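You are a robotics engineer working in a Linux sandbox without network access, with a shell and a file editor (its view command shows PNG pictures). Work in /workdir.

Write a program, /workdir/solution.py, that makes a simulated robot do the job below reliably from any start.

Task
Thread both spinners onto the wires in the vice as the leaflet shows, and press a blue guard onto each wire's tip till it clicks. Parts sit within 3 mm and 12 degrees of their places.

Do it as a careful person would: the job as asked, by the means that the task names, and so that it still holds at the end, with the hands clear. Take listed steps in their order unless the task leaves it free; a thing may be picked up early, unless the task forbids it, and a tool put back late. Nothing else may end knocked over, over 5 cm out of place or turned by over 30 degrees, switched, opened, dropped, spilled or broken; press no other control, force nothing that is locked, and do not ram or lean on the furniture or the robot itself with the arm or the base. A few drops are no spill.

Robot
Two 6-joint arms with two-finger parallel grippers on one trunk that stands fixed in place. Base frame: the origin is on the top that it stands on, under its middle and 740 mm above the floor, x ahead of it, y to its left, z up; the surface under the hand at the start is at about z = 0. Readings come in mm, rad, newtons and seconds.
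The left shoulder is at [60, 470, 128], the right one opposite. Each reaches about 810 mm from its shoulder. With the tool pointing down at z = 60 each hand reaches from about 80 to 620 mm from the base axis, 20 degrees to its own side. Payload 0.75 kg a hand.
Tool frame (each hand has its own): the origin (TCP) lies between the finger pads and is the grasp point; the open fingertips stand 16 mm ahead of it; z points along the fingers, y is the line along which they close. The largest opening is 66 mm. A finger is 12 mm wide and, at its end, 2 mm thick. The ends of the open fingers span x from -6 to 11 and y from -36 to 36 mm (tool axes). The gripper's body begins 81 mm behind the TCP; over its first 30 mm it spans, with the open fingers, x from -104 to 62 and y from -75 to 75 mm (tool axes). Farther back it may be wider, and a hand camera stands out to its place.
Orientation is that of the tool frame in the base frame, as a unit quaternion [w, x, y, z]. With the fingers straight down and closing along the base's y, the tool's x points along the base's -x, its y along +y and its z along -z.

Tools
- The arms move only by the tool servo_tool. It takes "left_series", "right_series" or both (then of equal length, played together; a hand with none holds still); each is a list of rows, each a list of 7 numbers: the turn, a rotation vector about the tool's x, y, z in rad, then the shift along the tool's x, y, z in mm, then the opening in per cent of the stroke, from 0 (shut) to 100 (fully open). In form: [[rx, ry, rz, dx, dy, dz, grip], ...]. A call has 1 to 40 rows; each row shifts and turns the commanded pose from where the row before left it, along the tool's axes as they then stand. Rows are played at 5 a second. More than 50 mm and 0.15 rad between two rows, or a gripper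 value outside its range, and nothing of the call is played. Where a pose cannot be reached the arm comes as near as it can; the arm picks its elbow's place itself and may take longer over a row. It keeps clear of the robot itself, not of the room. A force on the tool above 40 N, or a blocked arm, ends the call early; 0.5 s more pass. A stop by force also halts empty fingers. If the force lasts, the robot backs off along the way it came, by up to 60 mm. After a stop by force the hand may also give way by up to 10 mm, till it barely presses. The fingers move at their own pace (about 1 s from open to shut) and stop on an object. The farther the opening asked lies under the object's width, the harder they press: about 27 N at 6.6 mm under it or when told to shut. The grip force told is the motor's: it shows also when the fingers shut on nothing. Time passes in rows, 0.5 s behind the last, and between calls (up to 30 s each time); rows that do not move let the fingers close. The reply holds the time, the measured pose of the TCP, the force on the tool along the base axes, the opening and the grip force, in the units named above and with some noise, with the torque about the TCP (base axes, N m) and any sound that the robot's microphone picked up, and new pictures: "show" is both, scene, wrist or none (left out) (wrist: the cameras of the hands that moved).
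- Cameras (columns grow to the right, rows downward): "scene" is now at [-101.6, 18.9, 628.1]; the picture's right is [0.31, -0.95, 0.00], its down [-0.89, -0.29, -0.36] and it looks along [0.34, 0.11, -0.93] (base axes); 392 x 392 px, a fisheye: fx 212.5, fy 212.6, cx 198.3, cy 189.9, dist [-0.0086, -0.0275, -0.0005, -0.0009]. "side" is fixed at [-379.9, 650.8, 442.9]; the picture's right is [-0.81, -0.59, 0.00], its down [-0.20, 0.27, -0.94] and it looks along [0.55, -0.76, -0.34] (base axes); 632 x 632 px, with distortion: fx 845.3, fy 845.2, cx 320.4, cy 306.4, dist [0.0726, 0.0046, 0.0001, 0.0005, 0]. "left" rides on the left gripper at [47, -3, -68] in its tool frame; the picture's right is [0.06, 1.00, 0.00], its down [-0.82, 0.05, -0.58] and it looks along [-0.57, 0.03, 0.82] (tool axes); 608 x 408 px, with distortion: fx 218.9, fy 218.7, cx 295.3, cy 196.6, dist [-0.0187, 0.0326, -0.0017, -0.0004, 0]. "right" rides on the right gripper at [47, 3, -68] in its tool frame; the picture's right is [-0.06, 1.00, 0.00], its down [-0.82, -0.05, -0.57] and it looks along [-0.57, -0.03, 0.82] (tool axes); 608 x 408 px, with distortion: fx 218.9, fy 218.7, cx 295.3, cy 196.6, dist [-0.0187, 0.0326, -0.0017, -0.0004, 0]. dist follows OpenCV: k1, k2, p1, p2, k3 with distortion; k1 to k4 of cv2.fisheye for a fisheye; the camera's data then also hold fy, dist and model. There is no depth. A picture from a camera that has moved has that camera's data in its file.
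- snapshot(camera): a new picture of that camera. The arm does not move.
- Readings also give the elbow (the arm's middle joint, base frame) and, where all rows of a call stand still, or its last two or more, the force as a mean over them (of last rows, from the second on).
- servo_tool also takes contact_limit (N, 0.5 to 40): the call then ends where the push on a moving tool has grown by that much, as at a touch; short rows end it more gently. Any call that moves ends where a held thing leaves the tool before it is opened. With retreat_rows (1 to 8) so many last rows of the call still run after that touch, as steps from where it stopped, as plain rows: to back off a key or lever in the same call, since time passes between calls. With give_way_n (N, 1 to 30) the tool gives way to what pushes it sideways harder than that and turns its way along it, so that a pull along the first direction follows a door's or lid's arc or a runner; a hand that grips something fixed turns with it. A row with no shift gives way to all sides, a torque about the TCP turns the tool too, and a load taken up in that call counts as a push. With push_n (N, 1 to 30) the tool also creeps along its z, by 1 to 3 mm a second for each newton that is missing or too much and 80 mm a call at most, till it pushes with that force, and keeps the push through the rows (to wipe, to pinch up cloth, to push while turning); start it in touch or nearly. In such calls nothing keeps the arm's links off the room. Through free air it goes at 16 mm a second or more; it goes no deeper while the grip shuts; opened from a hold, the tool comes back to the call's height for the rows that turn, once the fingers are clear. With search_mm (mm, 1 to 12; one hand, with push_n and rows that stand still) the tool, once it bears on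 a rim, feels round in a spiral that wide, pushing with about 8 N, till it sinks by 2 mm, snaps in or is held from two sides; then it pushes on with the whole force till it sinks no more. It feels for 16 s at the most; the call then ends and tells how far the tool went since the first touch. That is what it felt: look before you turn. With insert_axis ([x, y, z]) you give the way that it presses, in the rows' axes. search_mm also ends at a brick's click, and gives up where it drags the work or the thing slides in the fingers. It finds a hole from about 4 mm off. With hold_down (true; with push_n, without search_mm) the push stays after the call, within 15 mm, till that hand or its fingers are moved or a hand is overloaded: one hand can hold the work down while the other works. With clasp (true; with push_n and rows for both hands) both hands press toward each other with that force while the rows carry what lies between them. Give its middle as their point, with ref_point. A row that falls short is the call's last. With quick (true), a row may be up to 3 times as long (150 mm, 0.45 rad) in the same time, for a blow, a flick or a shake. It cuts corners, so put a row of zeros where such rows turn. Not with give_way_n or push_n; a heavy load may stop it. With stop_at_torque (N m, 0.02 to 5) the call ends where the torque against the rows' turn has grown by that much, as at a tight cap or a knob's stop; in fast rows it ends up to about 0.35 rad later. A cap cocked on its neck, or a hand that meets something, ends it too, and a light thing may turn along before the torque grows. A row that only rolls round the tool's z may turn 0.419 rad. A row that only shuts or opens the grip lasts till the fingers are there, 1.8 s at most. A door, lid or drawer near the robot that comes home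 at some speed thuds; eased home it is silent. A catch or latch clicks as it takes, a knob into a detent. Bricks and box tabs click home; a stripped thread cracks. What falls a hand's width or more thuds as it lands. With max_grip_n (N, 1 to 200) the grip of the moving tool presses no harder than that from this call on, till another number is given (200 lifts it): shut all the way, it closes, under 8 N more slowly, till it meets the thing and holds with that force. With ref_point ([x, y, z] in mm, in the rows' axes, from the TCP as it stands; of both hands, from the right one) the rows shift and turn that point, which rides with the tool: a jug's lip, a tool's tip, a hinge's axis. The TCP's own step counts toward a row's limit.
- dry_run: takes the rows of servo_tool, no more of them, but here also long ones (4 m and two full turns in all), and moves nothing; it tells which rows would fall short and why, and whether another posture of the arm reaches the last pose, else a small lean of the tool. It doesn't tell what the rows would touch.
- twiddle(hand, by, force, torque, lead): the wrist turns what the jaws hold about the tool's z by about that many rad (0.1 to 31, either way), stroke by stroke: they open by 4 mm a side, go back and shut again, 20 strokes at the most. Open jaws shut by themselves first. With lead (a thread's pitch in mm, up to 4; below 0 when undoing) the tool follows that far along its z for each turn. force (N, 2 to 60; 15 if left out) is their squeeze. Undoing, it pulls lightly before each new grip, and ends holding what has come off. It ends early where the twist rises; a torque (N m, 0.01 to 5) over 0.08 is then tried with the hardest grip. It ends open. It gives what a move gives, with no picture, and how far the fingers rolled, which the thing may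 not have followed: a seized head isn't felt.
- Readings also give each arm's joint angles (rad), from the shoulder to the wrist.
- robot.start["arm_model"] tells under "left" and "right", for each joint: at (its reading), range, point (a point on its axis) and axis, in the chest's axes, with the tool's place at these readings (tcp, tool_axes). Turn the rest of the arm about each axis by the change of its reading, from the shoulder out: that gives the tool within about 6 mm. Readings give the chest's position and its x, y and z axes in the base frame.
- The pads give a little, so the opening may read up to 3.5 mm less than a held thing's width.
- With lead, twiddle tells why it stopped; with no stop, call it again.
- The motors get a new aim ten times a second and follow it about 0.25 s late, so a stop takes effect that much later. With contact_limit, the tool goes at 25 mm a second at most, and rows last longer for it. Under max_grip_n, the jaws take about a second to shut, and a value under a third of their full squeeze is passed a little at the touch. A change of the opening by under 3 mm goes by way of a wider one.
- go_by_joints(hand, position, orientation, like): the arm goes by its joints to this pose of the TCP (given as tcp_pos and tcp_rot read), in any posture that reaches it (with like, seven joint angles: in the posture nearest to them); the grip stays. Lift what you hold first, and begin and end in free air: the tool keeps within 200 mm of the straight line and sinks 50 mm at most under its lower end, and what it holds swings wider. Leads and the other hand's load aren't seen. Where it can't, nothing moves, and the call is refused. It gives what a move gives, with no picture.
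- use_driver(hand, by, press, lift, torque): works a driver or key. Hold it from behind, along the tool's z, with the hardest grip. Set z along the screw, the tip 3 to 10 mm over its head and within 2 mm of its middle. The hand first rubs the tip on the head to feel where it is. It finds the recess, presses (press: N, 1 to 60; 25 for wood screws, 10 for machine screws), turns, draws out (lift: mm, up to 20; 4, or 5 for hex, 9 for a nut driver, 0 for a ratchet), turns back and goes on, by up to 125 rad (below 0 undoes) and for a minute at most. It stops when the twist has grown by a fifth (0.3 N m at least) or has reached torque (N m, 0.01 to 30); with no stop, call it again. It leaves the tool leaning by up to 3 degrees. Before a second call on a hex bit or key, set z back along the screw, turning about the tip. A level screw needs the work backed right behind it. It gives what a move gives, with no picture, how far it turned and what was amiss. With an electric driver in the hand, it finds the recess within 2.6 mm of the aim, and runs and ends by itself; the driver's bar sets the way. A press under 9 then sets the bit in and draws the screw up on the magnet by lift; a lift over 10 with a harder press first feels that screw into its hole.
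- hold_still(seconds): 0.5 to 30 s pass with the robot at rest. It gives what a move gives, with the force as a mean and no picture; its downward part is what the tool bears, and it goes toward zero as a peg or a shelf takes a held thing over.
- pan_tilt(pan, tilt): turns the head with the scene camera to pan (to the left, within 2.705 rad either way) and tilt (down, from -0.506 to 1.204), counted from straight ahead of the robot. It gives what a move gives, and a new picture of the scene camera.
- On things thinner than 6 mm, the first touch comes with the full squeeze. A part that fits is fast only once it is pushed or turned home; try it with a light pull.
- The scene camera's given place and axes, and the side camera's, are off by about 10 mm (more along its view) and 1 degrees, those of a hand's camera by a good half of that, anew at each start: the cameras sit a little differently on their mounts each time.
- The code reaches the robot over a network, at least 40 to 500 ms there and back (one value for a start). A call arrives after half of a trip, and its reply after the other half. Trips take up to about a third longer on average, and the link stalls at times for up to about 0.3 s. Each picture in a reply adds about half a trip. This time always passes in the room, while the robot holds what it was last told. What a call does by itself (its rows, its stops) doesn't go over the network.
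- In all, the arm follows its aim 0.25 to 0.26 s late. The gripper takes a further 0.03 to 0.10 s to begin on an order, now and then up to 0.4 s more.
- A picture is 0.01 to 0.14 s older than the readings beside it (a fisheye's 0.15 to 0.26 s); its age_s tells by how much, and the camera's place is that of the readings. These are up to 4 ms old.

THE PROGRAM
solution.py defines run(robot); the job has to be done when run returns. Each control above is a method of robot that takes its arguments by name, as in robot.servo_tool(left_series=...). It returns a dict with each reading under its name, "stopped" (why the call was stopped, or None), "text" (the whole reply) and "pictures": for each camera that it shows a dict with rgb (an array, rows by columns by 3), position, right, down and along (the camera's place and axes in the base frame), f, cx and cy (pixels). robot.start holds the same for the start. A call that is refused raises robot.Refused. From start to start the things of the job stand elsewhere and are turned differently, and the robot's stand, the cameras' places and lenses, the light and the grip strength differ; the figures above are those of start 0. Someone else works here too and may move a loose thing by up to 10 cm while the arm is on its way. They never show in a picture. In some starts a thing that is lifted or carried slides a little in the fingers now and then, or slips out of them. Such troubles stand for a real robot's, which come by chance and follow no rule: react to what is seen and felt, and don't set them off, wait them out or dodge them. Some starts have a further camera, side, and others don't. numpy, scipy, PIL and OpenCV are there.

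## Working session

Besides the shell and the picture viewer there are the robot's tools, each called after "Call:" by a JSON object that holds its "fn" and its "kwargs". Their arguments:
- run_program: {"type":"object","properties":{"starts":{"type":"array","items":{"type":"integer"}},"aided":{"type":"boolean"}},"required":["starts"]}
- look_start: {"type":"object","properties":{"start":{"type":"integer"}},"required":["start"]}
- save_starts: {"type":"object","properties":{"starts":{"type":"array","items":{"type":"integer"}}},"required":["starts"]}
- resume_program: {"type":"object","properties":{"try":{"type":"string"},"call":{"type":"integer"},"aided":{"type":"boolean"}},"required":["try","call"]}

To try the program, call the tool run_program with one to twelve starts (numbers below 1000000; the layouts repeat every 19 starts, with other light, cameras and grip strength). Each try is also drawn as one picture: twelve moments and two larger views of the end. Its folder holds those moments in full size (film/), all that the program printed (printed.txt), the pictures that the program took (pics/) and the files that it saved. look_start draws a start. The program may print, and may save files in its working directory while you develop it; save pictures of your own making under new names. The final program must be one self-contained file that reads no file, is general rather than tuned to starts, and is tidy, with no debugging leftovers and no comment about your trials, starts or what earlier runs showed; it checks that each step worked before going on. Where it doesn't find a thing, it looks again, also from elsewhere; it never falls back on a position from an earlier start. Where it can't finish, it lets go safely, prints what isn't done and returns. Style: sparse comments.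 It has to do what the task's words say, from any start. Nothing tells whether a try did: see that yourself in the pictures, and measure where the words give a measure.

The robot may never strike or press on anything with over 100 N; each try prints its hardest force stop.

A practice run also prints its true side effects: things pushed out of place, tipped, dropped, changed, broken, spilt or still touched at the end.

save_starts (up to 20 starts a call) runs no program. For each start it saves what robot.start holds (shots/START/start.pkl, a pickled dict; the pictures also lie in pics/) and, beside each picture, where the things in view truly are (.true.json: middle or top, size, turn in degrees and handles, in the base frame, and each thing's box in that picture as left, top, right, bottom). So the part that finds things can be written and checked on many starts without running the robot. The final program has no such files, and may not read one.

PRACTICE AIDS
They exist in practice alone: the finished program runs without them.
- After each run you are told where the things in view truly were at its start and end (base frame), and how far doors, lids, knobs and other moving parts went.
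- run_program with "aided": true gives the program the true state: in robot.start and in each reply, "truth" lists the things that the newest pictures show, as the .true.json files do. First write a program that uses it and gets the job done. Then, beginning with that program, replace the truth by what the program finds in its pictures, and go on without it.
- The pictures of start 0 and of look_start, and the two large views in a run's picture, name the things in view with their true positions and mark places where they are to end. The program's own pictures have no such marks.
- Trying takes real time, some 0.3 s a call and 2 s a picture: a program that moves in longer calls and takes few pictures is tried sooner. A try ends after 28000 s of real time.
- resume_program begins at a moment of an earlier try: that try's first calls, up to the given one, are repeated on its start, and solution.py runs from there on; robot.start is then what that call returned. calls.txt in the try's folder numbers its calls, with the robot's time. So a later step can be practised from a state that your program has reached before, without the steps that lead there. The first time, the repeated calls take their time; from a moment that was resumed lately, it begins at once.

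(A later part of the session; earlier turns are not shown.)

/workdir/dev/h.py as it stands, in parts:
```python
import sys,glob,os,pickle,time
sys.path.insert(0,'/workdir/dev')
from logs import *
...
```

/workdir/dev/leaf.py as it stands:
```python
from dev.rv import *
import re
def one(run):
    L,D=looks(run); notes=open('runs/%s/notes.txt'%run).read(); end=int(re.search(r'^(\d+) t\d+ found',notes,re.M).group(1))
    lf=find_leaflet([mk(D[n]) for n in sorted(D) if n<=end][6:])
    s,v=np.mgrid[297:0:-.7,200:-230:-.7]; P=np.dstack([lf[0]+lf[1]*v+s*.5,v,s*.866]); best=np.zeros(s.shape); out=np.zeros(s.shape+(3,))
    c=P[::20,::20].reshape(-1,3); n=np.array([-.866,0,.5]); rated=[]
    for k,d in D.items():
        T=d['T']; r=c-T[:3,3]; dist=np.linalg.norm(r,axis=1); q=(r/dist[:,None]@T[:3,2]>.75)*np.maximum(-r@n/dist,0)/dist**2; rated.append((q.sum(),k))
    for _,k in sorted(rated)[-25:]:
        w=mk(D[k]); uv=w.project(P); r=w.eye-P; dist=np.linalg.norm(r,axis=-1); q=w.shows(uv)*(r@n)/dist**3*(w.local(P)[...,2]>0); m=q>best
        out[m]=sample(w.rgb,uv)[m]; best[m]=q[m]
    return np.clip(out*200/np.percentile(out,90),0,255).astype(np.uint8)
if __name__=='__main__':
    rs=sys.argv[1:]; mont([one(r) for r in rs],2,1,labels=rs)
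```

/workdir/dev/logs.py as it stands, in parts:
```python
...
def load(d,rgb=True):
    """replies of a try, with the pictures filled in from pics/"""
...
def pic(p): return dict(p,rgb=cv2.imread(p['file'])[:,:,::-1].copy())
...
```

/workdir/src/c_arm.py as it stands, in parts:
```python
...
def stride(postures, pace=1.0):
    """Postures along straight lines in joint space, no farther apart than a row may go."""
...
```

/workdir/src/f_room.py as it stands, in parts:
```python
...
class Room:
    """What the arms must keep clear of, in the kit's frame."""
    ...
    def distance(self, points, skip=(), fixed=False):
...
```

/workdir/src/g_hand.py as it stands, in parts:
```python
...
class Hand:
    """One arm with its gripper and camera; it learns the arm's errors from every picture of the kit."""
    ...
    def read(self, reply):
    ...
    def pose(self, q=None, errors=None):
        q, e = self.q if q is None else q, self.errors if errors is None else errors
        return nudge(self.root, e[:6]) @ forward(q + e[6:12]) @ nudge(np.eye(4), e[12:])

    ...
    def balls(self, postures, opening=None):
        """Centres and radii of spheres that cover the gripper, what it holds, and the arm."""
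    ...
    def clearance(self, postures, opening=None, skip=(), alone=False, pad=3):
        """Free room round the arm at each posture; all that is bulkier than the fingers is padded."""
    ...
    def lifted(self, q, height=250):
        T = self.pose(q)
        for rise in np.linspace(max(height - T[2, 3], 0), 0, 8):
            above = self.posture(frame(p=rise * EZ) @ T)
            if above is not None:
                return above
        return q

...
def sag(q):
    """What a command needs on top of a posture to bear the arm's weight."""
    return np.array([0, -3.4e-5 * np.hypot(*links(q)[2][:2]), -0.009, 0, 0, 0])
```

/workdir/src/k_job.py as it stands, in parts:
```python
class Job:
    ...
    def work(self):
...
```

View /workdir/v/a.png

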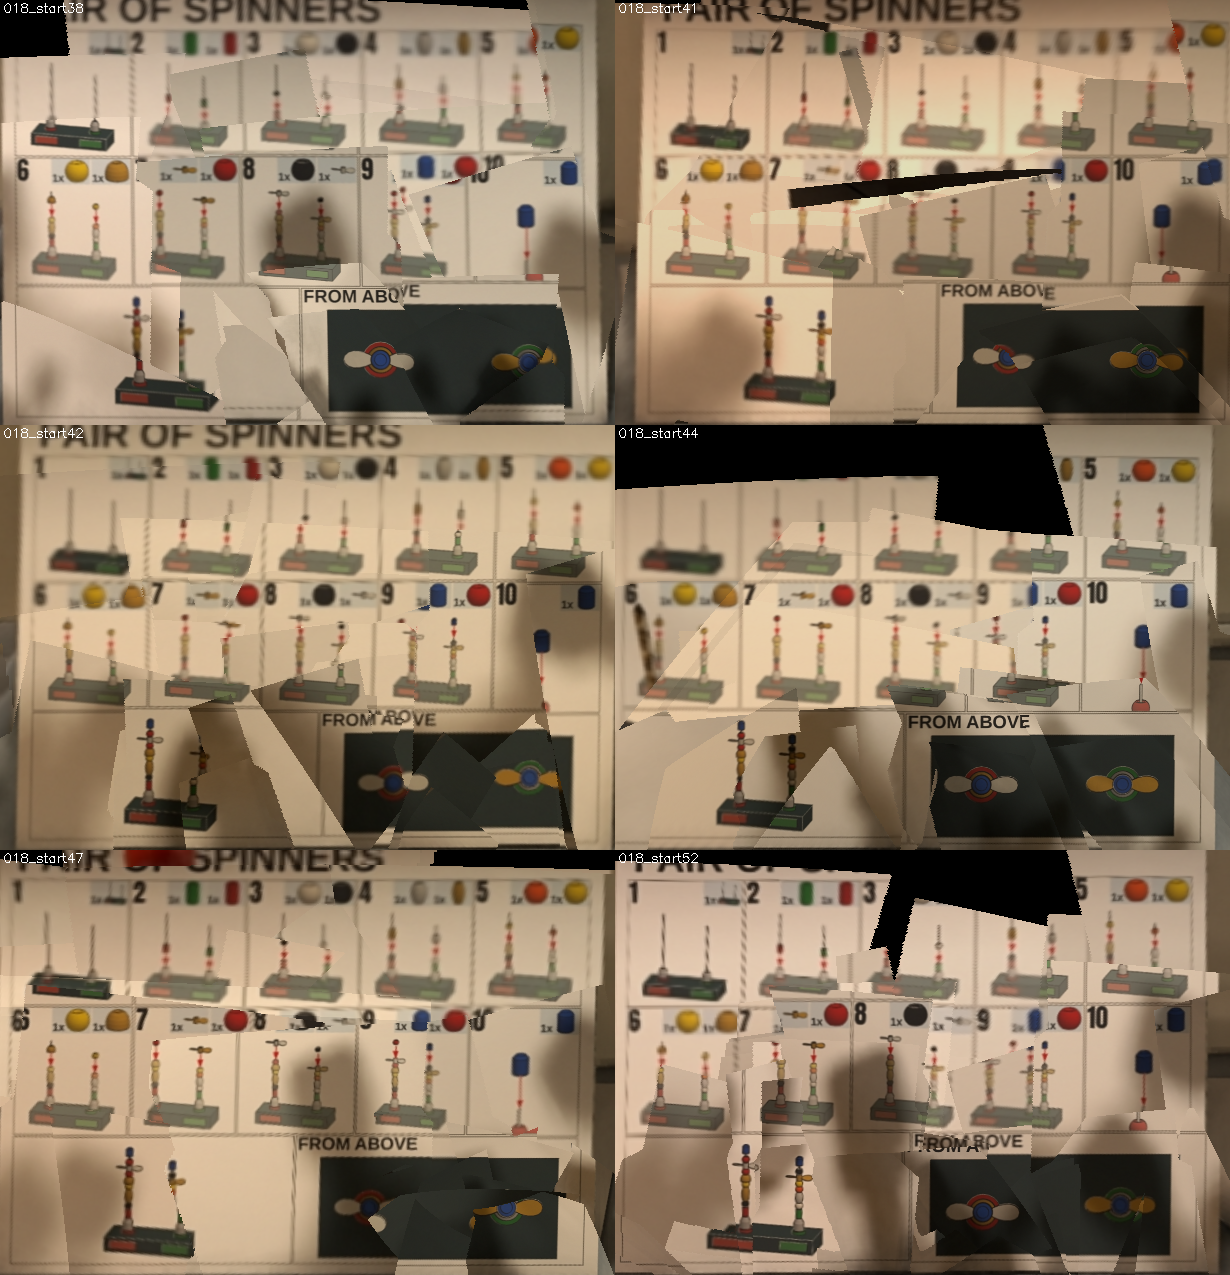

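Call:
{"fn": "run_program", "kwargs": {"starts": [58,64,67,68,69,70,72,73,74,75], "aided": true}}

```text
start 58: the program ran to its end; ended at 1180 s after 406 calls; force stops 0; side effects: none; picture: runs/019_start58/film.png
truly, at the start (base frame, mm): red sleeve middle [362.0, -34.0, 9.0], turned 34.0 degrees; black bead middle [243.0, 149.0, 22.0], turned -90.0 degrees; yellow bead middle [295.0, 89.0, 22.0], turned -90.0 degrees; brass bell weight middle [345.0, -243.0, 7.0], turned 166.0 degrees; red bead middle [191.0, 149.0, 22.0], turned -90.0 degrees; silver twin blade middle [145.0, -207.0, 15.0], turned 34.0 degrees; red bead middle [295.0, 209.0, 22.0], turned -90.0 degrees; green sleeve middle [396.0, -130.0, 9.0], turned 96.0 degrees; white bead middle [243.0, 89.0, 22.0], turned -90.0 degrees; silver spinner body middle [153.0, -259.0, 19.0], turned 54.0 degrees; orange bead middle [295.0, 149.0, 22.0], turned -90.0 degrees; yellow bead middle [191.0, 89.0, 22.0], turned -90.0 degrees; black bead middle [243.0, 209.0, 22.0], turned -90.0 degrees; blue tip guard middle [290.0, -158.0, 17.0], turned 85.0 degrees; blue tip guard middle [374.0, 60.0, 8.0], turned 34.0 degrees; spinner leaflet middle [524.0, -71.0, 133.0], turned -92.0 degrees
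truly, at the end (base frame, mm): red sleeve middle [170.0, -1.0, 76.0], turned 108.0 degrees; black bead middle [170.0, -1.0, 90.0], turned 5.0 degrees; brass spinner body middle [171.0, -1.0, 108.0], turned -114.0 degrees; yellow bead middle [170.0, -1.0, 126.0], turned -150.0 degrees; brass bell weight middle [170.0, 0.0, 138.0], turned -100.0 degrees; red bead middle [170.0, -1.0, 149.0], turned 150.0 degrees; silver twin blade middle [170.0, -1.0, 161.0], turned 91.0 degrees; red bead middle [170.0, -1.0, 172.0], turned 105.0 degrees; green sleeve middle [171.0, -101.0, 76.0], turned 168.0 degrees; white bead middle [170.0, -101.0, 90.0], turned -5.0 degrees; silver spinner body middle [170.0, -101.0, 105.0], turned -176.0 degrees; orange bead middle [170.0, -101.0, 120.0], turned -120.0 degrees; yellow bead middle [171.0, -101.0, 131.0], turned 6.0 degrees; brass twin blade middle [170.0, -102.0, 142.0], turned 91.0 degrees; black bead middle [170.0, -101.0, 153.0], turned 89.0 degrees; blue tip guard middle [170.0, -1.0, 192.0], turned -111.0 degrees
Both spinners are threaded and their guards have clicked home.

start 64: the program ran to its end; ended at 1081 s after 413 calls; force stops 0; side effects: none; picture: runs/019_start64/film.png
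truly, at the start (base frame, mm): red sleeve middle [373.0, -22.0, 9.0], turned -80.0 degrees; black bead middle [243.0, 149.0, 22.0], turned -90.0 degrees; brass spinner body middle [378.0, -326.0, 13.0], turned -58.0 degrees; yellow bead middle [295.0, 89.0, 22.0], turned -90.0 degrees; brass bell weight middle [382.0, -109.0, 7.0], turned 23.0 degrees; red bead middle [191.0, 149.0, 22.0], turned -90.0 degrees; silver twin blade middle [312.0, -131.0, 15.0], turned -179.0 degrees; red bead middle [295.0, 209.0, 22.0], turned -90.0 degrees; green sleeve middle [97.0, -25.0, 9.0], turned 64.0 degrees; white bead middle [243.0, 89.0, 22.0], turned -90.0 degrees; silver spinner body middle [231.0, -19.0, 19.0], turned 154.0 degrees; orange bead middle [295.0, 149.0, 22.0], turned -90.0 degrees; yellow bead middle [191.0, 89.0, 22.0], turned -90.0 degrees; brass twin blade middle [160.0, -346.0, 15.0], turned 12.0 degrees; black bead middle [243.0, 209.0, 22.0], turned -90.0 degrees; blue tip guard middle [351.0, 203.0, 8.0], turned 150.0 degrees
truly, at the end (base frame, mm): red sleeve middle [170.0, -1.0, 76.0], turned 28.0 degrees; black bead middle [170.0, -100.0, 153.0], turned -136.0 degrees; brass spinner body middle [170.0, 0.0, 108.0], turned 80.0 degrees; yellow bead middle [170.0, -101.0, 131.0], turned -7.0 degrees; brass bell weight middle [170.0, 0.0, 138.0], turned 115.0 degrees; red bead middle [170.0, -1.0, 149.0], turned 150.0 degrees; silver twin blade middle [170.0, -1.0, 161.0], turned 91.0 degrees; red bead middle [170.0, -2.0, 172.0], turned 59.0 degrees; green sleeve middle [170.0, -101.0, 76.0], turned -163.0 degrees; white bead middle [170.0, -102.0, 90.0], turned 150.0 degrees; silver spinner body middle [170.0, -101.0, 105.0], turned -38.0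 degrees; orange bead middle [170.0, -101.0, 120.0], turned 149.0 degrees; yellow bead middle [170.0, -1.0, 126.0], turned 149.0 degrees; brass twin blade middle [171.0, -101.0, 142.0], turned -89.0 degrees; black bead middle [170.0, -1.0, 90.0], turned 105.0 degrees; blue tip guard middle [170.0, -1.0, 192.0], turned 0.0 degrees
Trying again: no free way for the right arm
Trying again: no free way for the right arm
Both spinners are threaded and their guards have clicked home.

start 67: the program ran to its end; ended at 827 s after 276 calls; force stops 0; side effects: none; picture: runs/019_start67/film.png
truly, at the start (base frame, mm): red sleeve middle [162.0, -217.0, 18.0], turned -61.0 degrees; black bead middle [243.0, 149.0, 22.0], turned -90.0 degrees; brass spinner body middle [266.0, 21.0, 22.0], turned -82.0 degrees; yellow bead middle [295.0, 89.0, 22.0], turned -90.0 degrees; brass bell weight middle [259.0, -88.0, 16.0], turned 108.0 degrees; red bead middle [191.0, 149.0, 22.0], turned -90.0 degrees; silver twin blade middle [287.0, 114.0, 15.0], turned 179.0 degrees; red bead middle [295.0, 209.0, 22.0], turned -90.0 degrees; green sleeve middle [310.0, -20.0, 18.0], turned -10.0 degrees; white bead middle [243.0, 89.0, 22.0], turned -90.0 degrees; silver spinner body middle [383.0, 37.0, 10.0], turned 122.0 degrees; orange bead middle [295.0, 149.0, 22.0], turned -90.0 degrees; yellow bead middle [191.0, 89.0, 22.0], turned -90.0 degrees; brass twin blade middle [174.0, -159.0, 15.0], turned -176.0 degrees; black bead middle [243.0, 209.0, 22.0], turned -90.0 degrees; blue tip guard middle [381.0, -208.0, 8.0], turned -125.0 degrees
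truly, at the end (base frame, mm): red sleeve middle [169.0, -1.0, 76.0], turned -159.0 degrees; black bead middle [170.0, -1.0, 90.0], turned 5.0 degrees; brass spinner body middle [170.0, -1.0, 108.0], turned 8.0 degrees; yellow bead middle [170.0, -1.0, 126.0], turned 1.0 degrees; brass bell weight middle [170.0, -1.0, 138.0], turned 21.0 degrees; red bead middle [170.0, -1.0, 150.0], turned 42.0 degrees; silver twin blade middle [287.0, 114.0, 15.0], turned 179.0 degrees; red bead middle [295.0, 209.0, 22.0], turned -90.0 degrees; green sleeve middle [170.0, -100.0, 76.0], turned -157.0 degrees; white bead middle [170.0, -102.0, 90.0], turned 171.0 degrees; silver spinner body middle [171.0, -101.0, 105.0], turned -156.0 degrees; orange bead middle [170.0, -101.0, 120.0], turned 15.0 degrees; yellow bead middle [170.0, -101.0, 131.0], turned 10.0 degrees; brass twin blade middle [174.0, -159.0, 15.0], turned -176.0 degrees; black bead middle [243.0, 209.0, 22.0], turned -90.0 degrees; blue tip guard middle [381.0, -208.0, 8.0], turned -125.0 degrees
Trying again: no free way for the right arm
Trying again: no free way for the right arm
Trying again: no free way for the right arm
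Trying again: no free way for the right arm
Trying again: no free way for the right arm
Trying again: no free way for the right arm
Trying again: no free way for the right arm
Trying again: no free way for the right arm
Trying again: no free way for the right arm
Trying again: no free way for the right arm
Trying again: no free way for the right arm
Trying again: no free way for the right arm
Trying again: no free way for the right arm
Trying again: no free way for the right arm
Trying again: no free way for the right arm
Trying again: no free way for the right arm
Stopped: the brass blade could not be put on the short wire. Not done: brass blade on the short wire, silver blade on the long wire, black bead on the short wire, red bead on the long wire, blue guard on the short wire, blue guard on the long wire.

start 68: the program ran to its end; ended at 1184 s after 460 calls; force stops 0; side effects: none; picture: runs/019_start68/film.png
truly, at the start (base frame, mm): red sleeve middle [352.0, -118.0, 9.0], turned -86.0 degrees; black bead middle [243.0, 149.0, 22.0], turned -90.0 degrees; brass spinner body middle [364.0, 101.0, 13.0], turned -26.0 degrees; yellow bead middle [295.0, 89.0, 22.0], turned -90.0 degrees; brass bell weight middle [285.0, -286.0, 16.0], turned 137.0 degrees; red bead middle [191.0, 149.0, 22.0], turned -90.0 degrees; silver twin blade middle [121.0, -273.0, 15.0], turned 43.0 degrees; red bead middle [295.0, 209.0, 22.0], turned -90.0 degrees; green sleeve middle [243.0, 18.0, 18.0], turned 10.0 degrees; white bead middle [243.0, 89.0, 22.0], turned -90.0 degrees; silver spinner body middle [317.0, -334.0, 19.0], turned 58.0 degrees; orange bead middle [295.0, 149.0, 22.0], turned -90.0 degrees; yellow bead middle [191.0, 89.0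, 22.0], turned -90.0 degrees; brass twin blade middle [366.0, -226.0, 6.0], turned -144.0 degrees; black bead middle [243.0, 209.0, 22.0], turned -90.0 degrees; blue tip guard middle [215.0, -330.0, 17.0], turned 60.0 degrees
truly, at the end (base frame, mm): red sleeve middle [170.0, -1.0, 76.0], turned 25.0 degrees; black bead middle [171.0, -101.0, 153.0], turned -135.0 degrees; brass spinner body middle [170.0, -1.0, 108.0], turned -144.0 degrees; yellow bead middle [170.0, -1.0, 126.0], turned 45.0 degrees; brass bell weight middle [170.0, 0.0, 138.0], turned -68.0 degrees; red bead middle [170.0, -1.0, 172.0], turned 0.0 degrees; silver twin blade middle [170.0, -1.0, 161.0], turned -90.0 degrees; red bead middle [170.0, -1.0, 149.0], turned 22.0 degrees; green sleeve middle [170.0, -101.0, 76.0], turned -112.0 degrees; white bead middle [171.0, -101.0, 90.0], turned -96.0 degrees; silver spinner body middle [170.0, -101.0, 105.0], turned 172.0 degrees; orange bead middle [170.0, -102.0, 120.0], turned -120.0 degrees; yellow bead middle [171.0, -100.0, 131.0], turned 7.0 degrees; brass twin blade middle [170.0, -101.0, 142.0], turned -89.0 degrees; black bead middle [170.0, -1.0, 90.0], turned 49.0 degrees; blue tip guard middle [170.0, -1.0, 192.0], turned 179.0 degrees
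Trying again: no free way for the right arm
Trying again: no free way for the right arm
Trying again: no free way for the right arm
Both spinners are threaded and their guards have clicked home.

start 69: the program ran to its end; ended at 1063 s after 407 calls; force stops 0; side effects: none; picture: runs/019_start69/film.png
truly, at the start (base frame, mm): red sleeve middle [134.0, -347.0, 18.0], turned 147.0 degrees; black bead middle [193.0, 149.0, 22.0], turned -90.0 degrees; brass spinner body middle [49.0, -237.0, 13.0], turned -74.0 degrees; yellow bead middle [245.0, 89.0, 22.0], turned -90.0 degrees; brass bell weight middle [260.0, -161.0, 16.0], turned -67.0 degrees; red bead middle [141.0, 149.0, 22.0], turned -90.0 degrees; silver twin blade middle [271.0, -235.0, 15.0], turned -132.0 degrees; red bead middle [245.0, 209.0, 22.0], turned -90.0 degrees; green sleeve middle [119.0, -178.0, 18.0], turned -126.0 degrees; white bead middle [193.0, 89.0, 22.0], turned -90.0 degrees; silver spinner body middle [292.0, 83.0, 6.0], turned -84.0 degrees; orange bead middle [245.0, 149.0, 22.0], turned -90.0 degrees; yellow bead middle [141.0, 89.0, 22.0], turned -90.0 degrees; brass twin blade middle [325.0, -36.0, 6.0], turned -85.0 degrees; black bead middle [193.0, 209.0, 22.0], turned -90.0 degrees; blue tip guard middle [316.0, -222.0, 8.0], turned -159.0 degrees
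truly, at the end (base frame, mm): red sleeve middle [119.0, -1.0, 76.0], turned 24.0 degrees; black bead middle [120.0, -1.0, 90.0], turned 0.0 degrees; brass spinner body middle [120.0, -1.0, 108.0], turned 17.0 degrees; yellow bead middle [120.0, 0.0, 126.0], turned 27.0 degrees; brass bell weight middle [120.0, -1.0, 138.0], turned -127.0 degrees; red bead middle [120.0, -1.0, 172.0], turned 150.0 degrees; silver twin blade middle [120.0, -2.0, 161.0], turned -90.0 degrees; red bead middle [120.0, 0.0, 149.0], turned -166.0 degrees; green sleeve middle [120.0, -101.0, 76.0], turned 113.0 degrees; white bead middle [120.0, -101.0, 90.0], turned -105.0 degrees; silver spinner body middle [120.0, -100.0, 105.0], turned 175.0 degrees; orange bead middle [120.0, -101.0, 120.0], turned 74.0 degrees; yellow bead middle [121.0, -101.0, 131.0], turned 6.0 degrees; brass twin blade middle [120.0, -101.0, 142.0], turned 90.0 degrees; black bead middle [121.0, -101.0, 153.0], turned -56.0 degrees; blue tip guard middle [120.0, -1.0, 192.0], turned -66.0 degrees
Both spinners are threaded and their guards have clicked home.

start 70: the program ran to its end; ended at 2541 s after 820 calls; force stops 0; side effects: none; picture: runs/019_start70/film.png
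truly, at the start (base frame, mm): red sleeve middle [220.0, -253.0, 18.0], turned 144.0 degrees; black bead middle [343.0, 149.0, 22.0], turned -90.0 degrees; brass spinner body middle [412.0, 26.0, 22.0], turned 66.0 degrees; yellow bead middle [395.0, 89.0, 22.0], turned -90.0 degrees; brass bell weight middle [364.0, -401.0, 8.0], turned 74.0 degrees; red bead middle [291.0, 149.0, 22.0], turned -90.0 degrees; silver twin blade middle [318.0, -281.0, 15.0], turned -157.0 degrees; red bead middle [395.0, 209.0, 22.0], turned -90.0 degrees; green sleeve middle [264.0, -227.0, 18.0], turned -79.0 degrees; white bead middle [343.0, 89.0, 22.0], turned -90.0 degrees; silver spinner body middle [412.0, -285.0, 19.0], turned 131.0 degrees; orange bead middle [395.0, 149.0, 22.0], turned -90.0 degrees; yellow bead middle [291.0, 89.0, 22.0], turned -90.0 degrees; brass twin blade middle [475.0, -231.0, 6.0], turned -106.0 degrees; black bead middle [343.0, 209.0, 22.0], turned -90.0 degrees; blue tip guard middle [367.0, 283.0, 6.0], turned 177.0 degrees
truly, at the end (base frame, mm): red sleeve middle [271.0, -1.0, 76.0], turned 78.0 degrees; black bead middle [343.0, 149.0, 22.0], turned -90.0 degrees; brass spinner body middle [270.0, -2.0, 108.0], turned 29.0 degrees; yellow bead middle [270.0, -102.0, 131.0], turned 165.0 degrees; brass bell weight middle [271.0, -1.0, 138.0], turned -178.0 degrees; red bead middle [271.0, -1.0, 150.0], turned 16.0 degrees; silver twin blade middle [318.0, -281.0, 15.0], turned -157.0 degrees; red bead middle [395.0, 209.0, 22.0], turned -90.0 degrees; green sleeve middle [270.0, -101.0, 76.0], turned -38.0 degrees; white bead middle [270.0, -101.0, 90.0], turned 171.0 degrees; silver spinner body middle [270.0, -101.0, 105.0],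 turned -129.0 degrees; orange bead middle [270.0, -102.0, 120.0], turned 162.0 degrees; yellow bead middle [270.0, 0.0, 126.0], turned 16.0 degrees; brass twin blade middle [475.0, -231.0, 6.0], turned -106.0 degrees; blue tip guard middle [367.0, 283.0, 6.0], turned 177.0 degrees; blue tip guard middle [455.0, 67.0, 8.0], turned 10.0 degrees
Trying again: the brass blade is nowhere to be seen
Trying again: the brass blade is nowhere to be seen
Trying again: the brass blade is nowhere to be seen
Trying again: the brass blade is nowhere to be seen
Trying again: the brass blade is nowhere to be seen
Trying again: the brass blade is nowhere to be seen
Trying again: the brass blade is nowhere to be seen
Trying again: the brass blade is nowhere to be seen
Trying again: the brass blade is nowhere to be seen
Trying again: the brass blade is nowhere to be seen
Trying again: the brass blade is nowhere to be seen
Trying again: the brass blade is nowhere to be seen
Trying again: the brass blade is nowhere to be seen
Trying again: the brass blade is nowhere to be seen
Trying again: the brass blade is nowhere to be seen
Trying again: the brass blade is nowhere to be seen
Stopped: the brass blade could not be put on the short wire. Not done: brass blade on the short wire, silver blade on the long wire, black bead on the short wire, red bead on the long wire, blue guard on the short wire, blue guard on the long wire.

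start 72: the program ran to its end; ended at 1349 s after 450 calls; force stops 0; side effects: none; picture: runs/019_start72/film.png
truly, at the start (base frame, mm): red sleeve middle [176.0, -318.0, 18.0], turned 64.0 degrees; black bead middle [293.0, 149.0, 22.0], turned -90.0 degrees; brass spinner body middle [441.0, -212.0, 13.0], turned 25.0 degrees; yellow bead middle [345.0, 89.0, 22.0], turned -90.0 degrees; brass bell weight middle [260.0, -162.0, 16.0], turned -23.0 degrees; red bead middle [241.0, 149.0, 22.0], turned -90.0 degrees; silver twin blade middle [212.0, -272.0, 15.0], turned 23.0 degrees; red bead middle [345.0, 209.0, 22.0], turned -90.0 degrees; green sleeve middle [360.0, -67.0, 18.0], turned 53.0 degrees; white bead middle [293.0, 89.0, 22.0], turned -90.0 degrees; silver spinner body middle [393.0, -73.0, 10.0], turned -77.0 degrees; orange bead middle [345.0, 149.0, 22.0], turned -90.0 degrees; yellow bead middle [241.0, 89.0, 22.0], turned -90.0 degrees; brass twin blade middle [426.0, -142.0, 6.0], turned 30.0 degrees; black bead middle [293.0, 209.0, 22.0], turned -90.0 degrees; blue tip guard middle [173.0, 212.0, 17.0], turned 60.0 degrees
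truly, at the end (base frame, mm): red sleeve middle [220.0, -1.0, 76.0], turned -128.0 degrees; black bead middle [220.0, -1.0, 90.0], turned -1.0 degrees; brass spinner body middle [220.0, -1.0, 108.0], turned 116.0 degrees; yellow bead middle [220.0, -1.0, 126.0], turned 119.0 degrees; brass bell weight middle [220.0, 0.0, 138.0], turned -139.0 degrees; red bead middle [221.0, -1.0, 149.0], turned 31.0 degrees; silver twin blade middle [220.0, 0.0, 161.0], turned -88.0 degrees; red bead middle [219.0, -1.0, 172.0], turned 73.0 degrees; green sleeve middle [219.0, -101.0, 76.0], turned 143.0 degrees; white bead middle [220.0, -101.0, 90.0], turned -166.0 degrees; silver spinner body middle [220.0, -101.0, 105.0], turned 41.0 degrees; orange bead middle [220.0, -101.0, 120.0], turned 179.0 degrees; yellow bead middle [220.0, -101.0, 131.0], turned 6.0 degrees; brass twin blade middle [220.0, -100.0, 142.0], turned 91.0 degrees; black bead middle [221.0, -101.0, 153.0], turned 180.0 degrees; blue tip guard middle [220.0, -1.0, 192.0], turned -134.0 degrees
Trying again: the blue guard is no longer where it was
Both spinners are threaded and their guards have clicked home.

start 73: the program ran to its end; ended at 1137 s after 416 calls; force stops 0; side effects: none; picture: runs/019_start73/film.png
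truly, at the start (base frame, mm): red sleeve middle [259.0, 35.0, 18.0], turned 121.0 degrees; black bead middle [243.0, 149.0, 22.0], turned -90.0 degrees; brass spinner body middle [385.0, -129.0, 13.0], turned 153.0 degrees; yellow bead middle [295.0, 89.0, 22.0], turned -90.0 degrees; brass bell weight middle [164.0, -283.0, 16.0], turned 131.0 degrees; red bead middle [191.0, 149.0, 22.0], turned -90.0 degrees; silver twin blade middle [321.0, -228.0, 15.0], turned -130.0 degrees; red bead middle [295.0, 209.0, 22.0], turned -90.0 degrees; green sleeve middle [224.0, -298.0, 18.0], turned 125.0 degrees; white bead middle [243.0, 89.0, 22.0], turned -90.0 degrees; silver spinner body middle [376.0, -44.0, 10.0], turned 171.0 degrees; orange bead middle [295.0, 149.0, 22.0], turned -90.0 degrees; yellow bead middle [191.0, 89.0, 22.0], turned -90.0 degrees; brass twin blade middle [233.0, -368.0, 8.0], turned 77.0 degrees; black bead middle [243.0, 209.0, 22.0], turned -90.0 degrees; blue tip guard middle [156.0, 56.0, 17.0], turned 70.0 degrees
truly, at the end (base frame, mm): red sleeve middle [170.0, 0.0, 76.0], turned -145.0 degrees; black bead middle [170.0, -101.0, 153.0], turned 163.0 degrees; brass spinner body middle [170.0, -1.0, 108.0], turned -78.0 degrees; yellow bead middle [171.0, -101.0, 131.0], turned -6.0 degrees; brass bell weight middle [170.0, -1.0, 138.0], turned -139.0 degrees; red bead middle [171.0, -1.0, 149.0], turned 119.0 degrees; silver twin blade middle [170.0, -1.0, 161.0], turned -89.0 degrees; red bead middle [170.0, -2.0, 172.0], turned 31.0 degrees; green sleeve middle [170.0, -101.0, 76.0], turned -23.0 degrees; white bead middle [170.0, -101.0, 90.0], turned 69.0 degrees; silver spinner body middle [170.0, -101.0, 105.0], turned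 -96.0 degrees; orange bead middle [170.0, -100.0, 120.0], turned 14.0 degrees; yellow bead middle [170.0, 0.0, 126.0], turned 2.0 degrees; brass twin blade middle [170.0, -100.0, 142.0], turned -89.0 degrees; black bead middle [169.0, -1.0, 90.0], turned 74.0 degrees; blue tip guard middle [170.0, -101.0, 173.0], turned 53.0 degrees
Both spinners are threaded and their guards have clicked home.

start 74: the program ran to its end; ended at 1087 s after 418 calls; force stops 0; side effects: none; picture: runs/019_start74/film.png
truly, at the start (base frame, mm): red sleeve middle [230.0, -385.0, 9.0], turned -99.0 degrees; black bead middle [243.0, 149.0, 22.0], turned -90.0 degrees; brass spinner body middle [144.0, 86.0, 22.0], turned 8.0 degrees; yellow bead middle [295.0, 89.0, 22.0], turned -90.0 degrees; brass bell weight middle [133.0, -166.0, 16.0], turned 46.0 degrees; red bead middle [191.0, 149.0, 22.0], turned -90.0 degrees; silver twin blade middle [319.0, -126.0, 15.0], turned 132.0 degrees; red bead middle [295.0, 209.0, 22.0], turned -90.0 degrees; green sleeve middle [99.0, -267.0, 9.0], turned 23.0 degrees; white bead middle [243.0, 89.0, 22.0], turned -90.0 degrees; silver spinner body middle [362.0, -318.0, 10.0], turned -46.0 degrees; orange bead middle [295.0, 149.0, 22.0], turned -90.0 degrees; yellow bead middle [191.0, 89.0, 22.0], turned -90.0 degrees; brass twin blade middle [354.0, 9.0, 6.0], turned 34.0 degrees; black bead middle [243.0, 209.0, 22.0], turned -90.0 degrees; blue tip guard middle [245.0, -149.0, 17.0], turned -26.0 degrees
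truly, at the end (base frame, mm): red sleeve middle [171.0, -1.0, 76.0], turned 72.0 degrees; black bead middle [170.0, -101.0, 153.0], turned -150.0 degrees; brass spinner body middle [170.0, -1.0, 108.0], turned -93.0 degrees; yellow bead middle [170.0, -1.0, 126.0], turned 105.0 degrees; brass bell weight middle [170.0, 0.0, 138.0], turned 138.0 degrees; red bead middle [170.0, -1.0, 149.0], turned 46.0 degrees; silver twin blade middle [170.0, -2.0, 161.0], turned -89.0 degrees; red bead middle [170.0, -2.0, 172.0], turned 105.0 degrees; green sleeve middle [171.0, -101.0, 76.0], turned -178.0 degrees; white bead middle [170.0, -101.0, 90.0], turned 160.0 degrees; silver spinner body middle [170.0, -101.0, 105.0], turned 42.0 degrees; orange bead middle [170.0, -101.0, 120.0], turned 75.0 degrees; yellow bead middle [170.0, -101.0, 131.0], turned 12.0 degrees; brass twin blade middle [170.0, -101.0, 142.0], turned -90.0 degrees; black bead middle [170.0, -1.0, 90.0], turned -1.0 degrees; blue tip guard middle [170.0, -101.0, 173.0], turned 95.0 degrees
Both spinners are threaded and their guards have clicked home.

start 75: the program ran to its end; ended at 2501 s after 784 calls; force stops 0; side effects: none; picture: runs/019_start75/film.png
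truly, at the start (base frame, mm): red sleeve middle [391.0, -237.0, 9.0], turned -85.0 degrees; black bead middle [243.0, 149.0, 22.0], turned -90.0 degrees; brass spinner body middle [363.0, 11.0, 13.0], turned 134.0 degrees; yellow bead middle [295.0, 89.0, 22.0], turned -90.0 degrees; brass bell weight middle [372.0, -327.0, 7.0], turned 124.0 degrees; red bead middle [191.0, 149.0, 22.0], turned -90.0 degrees; silver twin blade middle [296.0, 16.0, 15.0], turned -99.0 degrees; red bead middle [295.0, 209.0, 22.0], turned -90.0 degrees; green sleeve middle [290.0, -59.0, 18.0], turned 124.0 degrees; white bead middle [243.0, 89.0, 22.0], turned -90.0 degrees; silver spinner body middle [383.0, 57.0, 10.0], turned 110.0 degrees; orange bead middle [295.0, 149.0, 22.0], turned -90.0 degrees; yellow bead middle [191.0, 89.0, 22.0], turned -90.0 degrees; brass twin blade middle [190.0, -375.0, 6.0], turned 156.0 degrees; black bead middle [243.0, 209.0, 22.0], turned -90.0 degrees; blue tip guard middle [367.0, -107.0, 8.0], turned 152.0 degrees
truly, at the end (base frame, mm): red sleeve middle [170.0, -1.0, 76.0], turned 52.0 degrees; black bead middle [170.0, -1.0, 90.0], turned 0.0 degrees; brass spinner body middle [170.0, -1.0, 108.0], turned 7.0 degrees; yellow bead middle [170.0, -101.0, 131.0], turned 0.0 degrees; brass bell weight middle [170.0, -1.0, 138.0], turned -114.0 degrees; red bead middle [170.0, -2.0, 150.0], turned 0.0 degrees; silver twin blade middle [296.0, 16.0, 15.0], turned -99.0 degrees; red bead middle [295.0, 209.0, 22.0], turned -90.0 degrees; green sleeve middle [170.0, -101.0, 76.0], turned -32.0 degrees; white bead middle [170.0, -100.0, 90.0], turned 173.0 degrees; silver spinner body middle [170.0, -101.0, 105.0], turned -169.0 degrees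; orange bead middle [170.0, -102.0, 120.0], turned 15.0 degrees; yellow bead middle [170.0, -1.0, 126.0], turned 166.0 degrees; brass twin blade middle [190.0, -375.0, 6.0], turned 156.0 degrees; black bead middle [243.0, 209.0, 22.0], turned -90.0 degrees; blue tip guard middle [367.0, -107.0, 8.0], turned 152.0 degrees
Trying again: the brass blade is nowhere to be seen
Trying again: the brass blade is nowhere to be seen
Trying again: the brass blade is nowhere to be seen
Trying again: the brass blade is nowhere to be seen
Trying again: the brass blade is nowhere to be seen
Trying again: the brass blade is nowhere to be seen
Trying again: the brass blade is nowhere to be seen
Trying again: the brass blade is nowhere to be seen
Trying again: the brass blade is nowhere to be seen
Trying again: the brass blade is nowhere to be seen
Trying again: the brass blade is nowhere to be seen
Trying again: the brass blade is nowhere to be seen
Trying again: the brass blade is nowhere to be seen
Trying again: the brass blade is nowhere to be seen
Trying again: the brass blade is nowhere to be seen
Trying again: the brass blade is nowhere to be seen
Stopped: the brass blade could not be put on the short wire. Not done: brass blade on the short wire, silver blade on the long wire, black bead on the short wire, red bead on the long wire, blue guard on the short wire, blue guard on the long wire.
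```

```bash
cd /workdir
for s in 64 67 68; do echo == $s; grep -B3 -m2 "TROUBLE" runs/019_start$s/notes.txt | cut -c1-170; done; for s in 70 75; do echo == $s; grep -m3 found runs/019_start$s/notes.txt | cut -c1-700;  grep -m3 "PICK brass blade" runs/019_start$s/notes.txt; done; cat dev/why.py dev/tf.py dev/sv.py dev/pv.py
```

```text
== 64
266 t698 on wire red bead 0.63 [ 0.44 -0.37 0.61] 2.42 True
266 t698 PICK brass blade right lean 40.00 cost 0.46 23.30 1.44 True
268 t704 recheck brass blade 0.85 [0.51 2.21 0. 0. 0. 0.01] 61
269 t708 TROUBLE no free way for the right arm
270 t716 PICK brass blade right lean 40.00 cost 0.46 23.30 1.44 True
271 t720 recheck brass blade 0.90 [ 0.26 0.21 0.03 -0. 0. 0. ] 71
272 t725 TROUBLE no free way for the right arm
== 67
270 t810 low [-0.8 -0.32 0.07]
275 t820 on wire red bead 0.79 [-0.33 -0.28 1.21] 0.47 True
275 t820 PICK brass blade right lean -24.00 cost 1.96 23.30 2.85 True
276 t827 TROUBLE no free way for the right arm
276 t827 PICK brass blade right lean -24.00 cost 1.96 23.30 2.85 True
276 t827 TROUBLE no free way for the right arm
== 68
328 t844 recheck silver blade 0.74 [ 0.09 -0.09 0.07 0. 0. 0. ] 39
329 t846 down [ 0.59 -0.14 -12.42] [-0.14 0.1 -0. -0. 0. 0.01]
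331 t848 shut 8.80 9.30 [-0.68 -0.25 -0.03 -0. 0. 0.01]
333 t852 TROUBLE no free way for the right arm
335 t859 held silver blade 0.72 [-0.13 0.09 0.13 0.01 0. 0.01] 52
335 t859 TROUBLE no free way for the right arm
== 70
35 t84 found [[red sleeve [-100. -202. 18.]] [green sleeve [ -56. -176. 18.]] [black bead [ 23. 260. 22.]] [white bead [ 23. 140. 22.]] [brass body [92. 77. 22.]] [silver body [ 92. -234. 19.]] [yellow bead [-29. 140. 22.]] [orange bead [ 75. 200. 22.]] [brass bell [ 44. -351. 8.]] [yellow bead [ 75. 140. 22.]] [red bead [-29. 200. 22.]] [brass blade None] [silver blade [ 155. -180. 6.]] [black bead [ 23. 200. 22.]] [red bead [ 75. 260. 22.]] [blue guard [135. 118. 9.]] [blue guard [ 47. 334. 7.]]]
322 t883 found [[brass blade None]]
347 t956 found [[brass blade None]]
== 75
35 t87 found [[red sleeve [ 172. -186. 10.]] [green sleeve [70. -8. 19.]] [black bead [ 23. 200. 22.]] [white bead [ 23. 140. 22.]] [brass body [143. 62. 13.]] [silver body [164. 108. 10.]] [yellow bead [-29. 140. 22.]] [orange bead [ 75. 200. 22.]] [brass bell [ 153. -275. 8.]] [yellow bead [ 75. 140. 22.]] [red bead [-29. 200. 22.]] [brass blade None] [silver blade [ -30. -324. 6.]] [black bead [ 23. 260. 22.]] [red bead [ 75. 260. 22.]] [blue guard [115. -23. 9.]] [blue guard [147. -56. 9.]]]
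286 t802 found [[brass blade None]]
310 t874 found [[brass blade None]]
from dev.tp import *
def why(s,name):
    room,hands,parts=setup(s)
    for i,p in enumerate(parts):
        wire=room.wires[i%2]
        if p.name==name: break
        p.T=wire.at(wire.seat(p)); wire.stack.append(p)
    print(p.T, carry(inverse(room.base),p.T[:3,3]))
    G=grasps(p); print(len(G))
    rows=[]
    for g in G:
        for h in hands:
            Q=[h.posture(g.at(z)) for z in (0,5,g.hover,g.hover+18,g.hover+40)]
            if any(q is None for q in Q): continue
            ce,ra=h.balls(Q,g.opening); d=room.distance(ce,[p])-ra-3*(ra>15); i=np.unravel_index(np.argmin(d),d.shape)
            rows.append((d.min(),h.name,np.degrees(np.arctan2(g.choice[1][2,0],-g.choice[1][2,2])),np.degrees(np.arccos(-g.tool[2,2])),g.threads,g.opening,d.min(1),i[1],ce[i],g.cost,Q[0]))
    rows.sort(key=lambda r:-r[0])
    for r in rows[:12]: print(*[np.round(a,1) if not isinstance(a,(str,bool,np.bool_)) else a for a in r[1:]])
if __name__=='__main__': why(int(sys.argv[1]),sys.argv[2])
from dev.sv import *
def tname(t): w=t['name'].split(); return w[0]+' '+{'weight':'bell'}.get(w[-1],w[-1])
def one(s):
    L,V=survey_views(s); tr=all_truth(L); t0=time.time()
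    parts=[Part(n) for step in LEAFLET for n in step]; room=Room(inverse(kit0(L)),parts)
    lf=find_leaflet(V); room.leaflet=lf if lf is not None else room.leaflet
    wanted=parts; find_parts(V,room,wanted); out='%d %s %.0fs: '%(s,lf,time.time()-t0)
    for p in wanted:
        if p.T is None: out+='MISSING '+p.name+' '; continue
        c=[t for t in tr if tname(t)==p.name]; t=min(c,key=lambda t:np.linalg.norm(t['p']-p.T[:3,3])); e=np.linalg.norm(t['p']-p.T[:3,3]); tilt=np.degrees(np.arccos(np.clip(p.T[2,2],-1,1)))
        if p.kind=='guard' and e>15 and len(c)==1: out+='[g %s t%d] '%(p.T[:2,3].round(),tilt); continue
        dt=abs(tilt-t['tilt']) if p.shape.polar else min(abs(tilt-t['tilt']),abs(180-tilt-t['tilt']))
        if e>2 or dt>8: out+='%s e%.1f d%d; '%(p.name,e,dt)
        if p.kind=='blade' and tilt>8: out+='<roll %d pitch %d> '%(np.degrees(np.arctan2(p.T[2,1],p.T[2,2])),np.degrees(np.arcsin(p.T[2,0])))
    pickle.dump((room.base,room.leaflet,[(p.name,p.T,p.on_peg) for p in parts]),open('/workdir/data/found%d.pkl'%s,'wb'))
    return out
if __name__=='__main__':
    from multiprocessing import Pool
    cv2.setNumThreads(1)
    for o in Pool(2).imap(one,[int(a) for a in sys.argv[1:]] or SS): print(o)
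from dev.h import *
SS=(0,1,2,3,4,5,6,8,9,12,13,14,16,18)
def runname(s): return ('009' if s in (0,3,4,6) else '010')+'_start%d'%s
def survey_views(s):
    run=runname(s); L=load(run); S=pickle.load(open('/workdir/runs/'+run+'/views.pkl','rb'))
    rs=[r for r in L if r.get('pictures') and r['name']=='servo_tool'][-len(S):]
    out=[]
    for r,(T,tool,_) in zip(rs,S):
        name=list(r['pictures'])[0]
        v=View(first(r),T); v.tool=tool; v.hand=name; v.truth=r.get('truth')
        for side in (-1,1):
            for P in finger(side,r[name+'_width']): v.paint(v.hidden,carry(tool,P),2)
        out.append(v)
    return L,out
def all_truth(L):
    K=inverse(kit0(L)); seen={}
    for r in L:
        for t in r.get('truth') or []:
            if 'centre' not in t: continue
            p=carry(K,t['centre']); key=t['name']
            if key.endswith('bead') or 'guard' in key: key+=str(np.round(p[:2]/30).astype(int))
            seen[key]=dict(t,p=p)
    return list(seen.values())
"""python3 -m dev.pv RUN u v z half n n n: rectified crops round a kit point"""
from dev.rv import *
L,D=looks(sys.argv[1]); p=np.array([float(a) for a in sys.argv[2:5]]); half=float(sys.argv[5]); ims=[]; lab=[]
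ns=[int(a) for a in sys.argv[6:]]
if not ns:
    V={n:mk(d) for n,d in D.items() if n<45}; ns=sorted(V,key=lambda n:-sight(V[n],p[None])[0])[:4]
for n in ns:
    v=mk(D[n]); ims.append((255*(aim(v,p,half,220,EX)/255.)**.7).astype(np.uint8)); lab.append('%d d%d m%d'%(n,np.linalg.norm(v.eye-p),D[n]['matched']))
mont(ims,min(5,len(ims)),labels=lab)
```

```bash
cd /workdir && export OMP_NUM_THREADS=1 OPENBLAS_NUM_THREADS=1 && cp -r src data/keep/src_run019 && cat > dev/replay.py <<'E'
"""python3 -m dev.replay RUN SRC: replay a run with the logged replies; the job's state is pickled at each trouble (data/state/RUN_n.pkl)"""
import sys,glob,os,pickle,time
sys.path.insert(0,'/workdir/dev')
from logs import *
for f in sorted(glob.glob(sys.argv[2]+'/*.py')): exec(compile(open(f).read(),f,'exec'),globals())
keep=lambda **k:None
class Done(BaseException): pass
class Replay:
    class Refused(Exception): pass
    def __init__(s,L): s.L=L; s.n=0; s.start=s.fill(L[0])
    def fill(s,r): return dict(r,pictures={c:pic(p) for c,p in r.get('pictures',{}).items() if p['file']})
    def __getattr__(s,name):
        def call(**kw):
            s.n+=1
            if s.n>=len(s.L) or s.L[s.n]['name']!=name: print('diverged at',s.n); raise Done
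            return s.fill(s.L[s.n])
        return call
def plain(o,depth=0):
    if isinstance(o,Part): return {k:v for k,v in vars(o).items() if k not in('views','shape')}
def dump(tag):
    d=dict(parts=[plain(p) for p in job.parts],base=job.room.base,leaflet=job.room.leaflet,stacks=[[job.parts.index(p) for p in w.stack] for w in job.room.wires],
           hands=[dict({k:v for k,v in vars(h).items() if k not in('robot','room','other','load')},load=job.parts.index(h.load) if h.load else None) for h in job.hands],goal=LAST[:])
    os.makedirs('data/state',exist_ok=True); pickle.dump(d,open('data/state/%s_%s.pkl'%(sys.argv[1],tag),'wb')); print('dumped',tag,flush=True)
LAST=[]; count=[0]
def note(*a):
    if a[0]=='TROUBLE':
        dump(robot.n); count[0]+=1
        if count[0]>=int(sys.argv[3]): raise Done
tv=Hand.travel
def travel(s,goal,*a,**k): LAST[:]=[s.name,goal,s.aim-sag(s.aim)]; return tv(s,goal,*a,**k)
Hand.travel=travel
cv2.setNumThreads(1)
robot=Replay(load(sys.argv[1])); job=Job(robot)
try: job.work()
except Done: pass
E
(time python3 -m dev.replay 019_start67 data/keep/src_run019 1) > v/r67.txt 2>&1 &
(python3 -m dev.replay 019_start64 data/keep/src_run019 1;  python3 -m dev.replay 019_start68 data/keep/src_run019 2) > v/r64.txt 2>&1 &
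wait; cat v/r67.txt v/r64.txt
```

```text
Trying again: no free way for the right arm
dumped 276

real	1m32.210s
user	1m28.931s
sys	0m0.749s
Trying again: no free way for the right arm
dumped 269
Trying again: no free way for the right arm
dumped 333
Trying again: no free way for the right arm
dumped 335
```

```bash
cd /workdir && export OMP_NUM_THREADS=1 OPENBLAS_NUM_THREADS=1 && cat > dev/st.py <<'E'
from dev.h import *
def state(name):
    d=pickle.load(open('/workdir/data/state/%s.pkl'%name,'rb')); job=Job(None)
    for p,s in zip(job.parts,d['parts']): vars(p).update(s)
    job.room=Room(d['base'],job.parts); job.room.leaflet=d['leaflet']
    for w,s in zip(job.room.wires,d['stacks']): w.stack=[job.parts[i] for i in s]
    for s in d['hands']:
        h=Hand.__new__(Hand); vars(h).update(s); h.room=job.room; h.load=None if s['load'] is None else job.parts[s['load']]; job.hands.append(h)
    job.hands[0].other,job.hands[1].other=job.hands[::-1]
    return job,d['goal']
def worst(h,q):
    ce,ra=h.balls(q); d=h.room.distance(ce)-ra-3*(ra>15); i=np.argmin(d[0]); return 'ball%d/%d r%d at %s d%.1f'%(i,len(ra),ra[i],ce[0,i].round(),d[0,i])
if __name__=='__main__':
  for name in sys.argv[1:]:
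    job,(hn,goal,start)=state(name); h=[h for h in job.hands if h.name==hn][0]
    print(name,'load',h.load and h.load.name,'opening',h.opening,h.width)
    for lab,q in (('start',start),('goal',goal)):
        print(' ',lab,q,h.pose(q)[:3,3],h.pose(q)[:3,2],h.clearance(q),worst(h,q))
        for H in (h.pose(q)[2,3]+50,250):
            a=h.lifted(q,H); path=stride([q,a],.35); c=h.clearance(path); print('    lifted',h.pose(a)[:3,3],c.round(0),worst(h,path[np.argmin(c)]))
E
python3 -m dev.st 019_start67_276 019_start64_269 019_start68_333 019_start68_335
```

```text
019_start67_276 load None opening 23.3 66.0
  start [ 0.44 -0.41  1.84  0.    1.71  0.44] [  49.51 -317.78  268.19] [-0.    0.02 -1.  ] [56.99] ball44/46 r36 at [-254. -504.  403.] d57.0
    lifted [  49.51 -317.78  318.19] [57. 58. 59. 60. 61.] ball44/46 r36 at [-254. -504.  403.] d57.0
    lifted [  49.51 -317.78  268.19] [57. 57.] ball44/46 r36 at [-254. -504.  403.] d57.0
  goal [ 1.43 -0.15  2.34 -0.58  0.75  1.73] [ -46.6  -121.59   81.31] [ 0.39  0.21 -0.9 ] [-0.72] ball34/46 r27 at [-70. -79. 137.] d-0.7
    lifted [ -46.6  -121.59  131.31] [-1.  3.  3.  3.  7.] ball34/46 r27 at [-70. -79. 137.] d-0.7
    lifted [ -46.6  -121.59  250.  ] [-1. -0. -3. -5. -1.  3. 12. 19. 26. 36. 47. 42. 38.] ball34/46 r27 at [-65. -70. 178.] d-5.5
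019_start64_269 load None opening 66.0 65.9
  start [ 0.82 -0.4   2.57  0.24  0.85  1.99] [ -40.85 -245.9    61.66] [-0.06  0.19 -0.98] [14.04] ball20/46 r27 at [ -90. -273.  111.] d14.0
    lifted [ -40.85 -245.9   111.66] [14. 20. 21. 16. 11.] ball44/46 r36 at [-226. -550.  390.] d10.5
    lifted [ -40.85 -245.9   250.  ] [14. 23. 26. 24. 21. 19. 17. 14. 12.  9.  7.  5.  2. -0. -2.] ball44/46 r36 at [-238. -563.  380.] d-2.3
  goal [ 0.85 -0.42  2.54  0.01  0.99 -2.59] [ -28.29 -277.49   69.92] [ 0.  0. -1.] [22.04] ball3/46 r32 at [-108. -306.  183.] d22.0
    lifted [ -28.29 -277.49  119.92] [22. 23. 18. 13.  9.] ball44/46 r36 at [-223. -552.  390.] d8.8
    lifted [ -28.29 -277.49  250.  ] [22. 25. 23. 21. 18. 16. 14. 12. 10.  7.  5.  3.  1. -1.] ball44/46 r36 at [-232. -562.  383.] d-1.0
019_start68_333 load silver blade opening 0 8.8
  start [ 1.26 -0.38  2.48  0.05  1.03 -2.64] [-101.19 -220.96   75.37] [ 0.01  0.02 -1.  ] [27.24] ball56/58 r36 at [-163. -534.  407.] d27.2
    lifted [-101.19 -220.96  125.37] [27. 21. 16. 10.  5.] ball56/58 r36 at [-170. -556.  396.] d4.6
    lifted [-101.19 -220.96  250.  ] [27. 24. 22. 19. 16. 13. 11.  8.  5.  3.  0. -3. -5. -8.] ball56/58 r36 at [-175. -569.  389.] d-7.9
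  goal [ 1.32  0.5   0.79  0.05  1.86 -0.25] [-50.    53.92 245.39] [-0. -0. -1.] [33.06] ball36/58 r4 at [-50.  50. 231.] d33.1
    lifted [-50.    53.92 281.1 ] [33. 40. 46. 52. 58. 63. 69.] ball36/58 r4 at [-50.  50. 231.] d33.1
    lifted [-50.    53.92 250.  ] [33. 38.] ball36/58 r4 at [-50.  50. 231.] d33.1
019_start68_335 load silver blade opening 0 8.8
  start [ 1.26 -0.38  2.48  0.05  1.03 -2.64] [-101.2  -220.96   75.37] [ 0.01  0.02 -1.  ] [27.24] ball56/58 r36 at [-163. -534.  407.] d27.2
    lifted [-101.2  -220.96  125.37] [27. 21. 16. 10.  5.] ball56/58 r36 at [-170. -556.  396.] d4.6
    lifted [-101.2  -220.96  250.  ] [27. 24. 22. 19. 16. 13. 11.  8.  5.  3.  0. -3. -5. -8.] ball56/58 r36 at [-175. -569.  389.] d-7.9
  goal [ 1.32  0.5   0.79  0.05  1.86 -0.26] [-49.98  53.79 245.52] [-0.  0. -1.] [33.06] ball36/58 r4 at [-50.  50. 231.] d33.1
    lifted [-49.98  53.79 281.23] [33. 40. 46. 52. 58. 63. 69.] ball36/58 r4 at [-50.  50. 231.] d33.1
    lifted [-49.98  53.79 250.  ] [33. 38.] ball36/58 r4 at [-50.  50. 231.] d33.1
```

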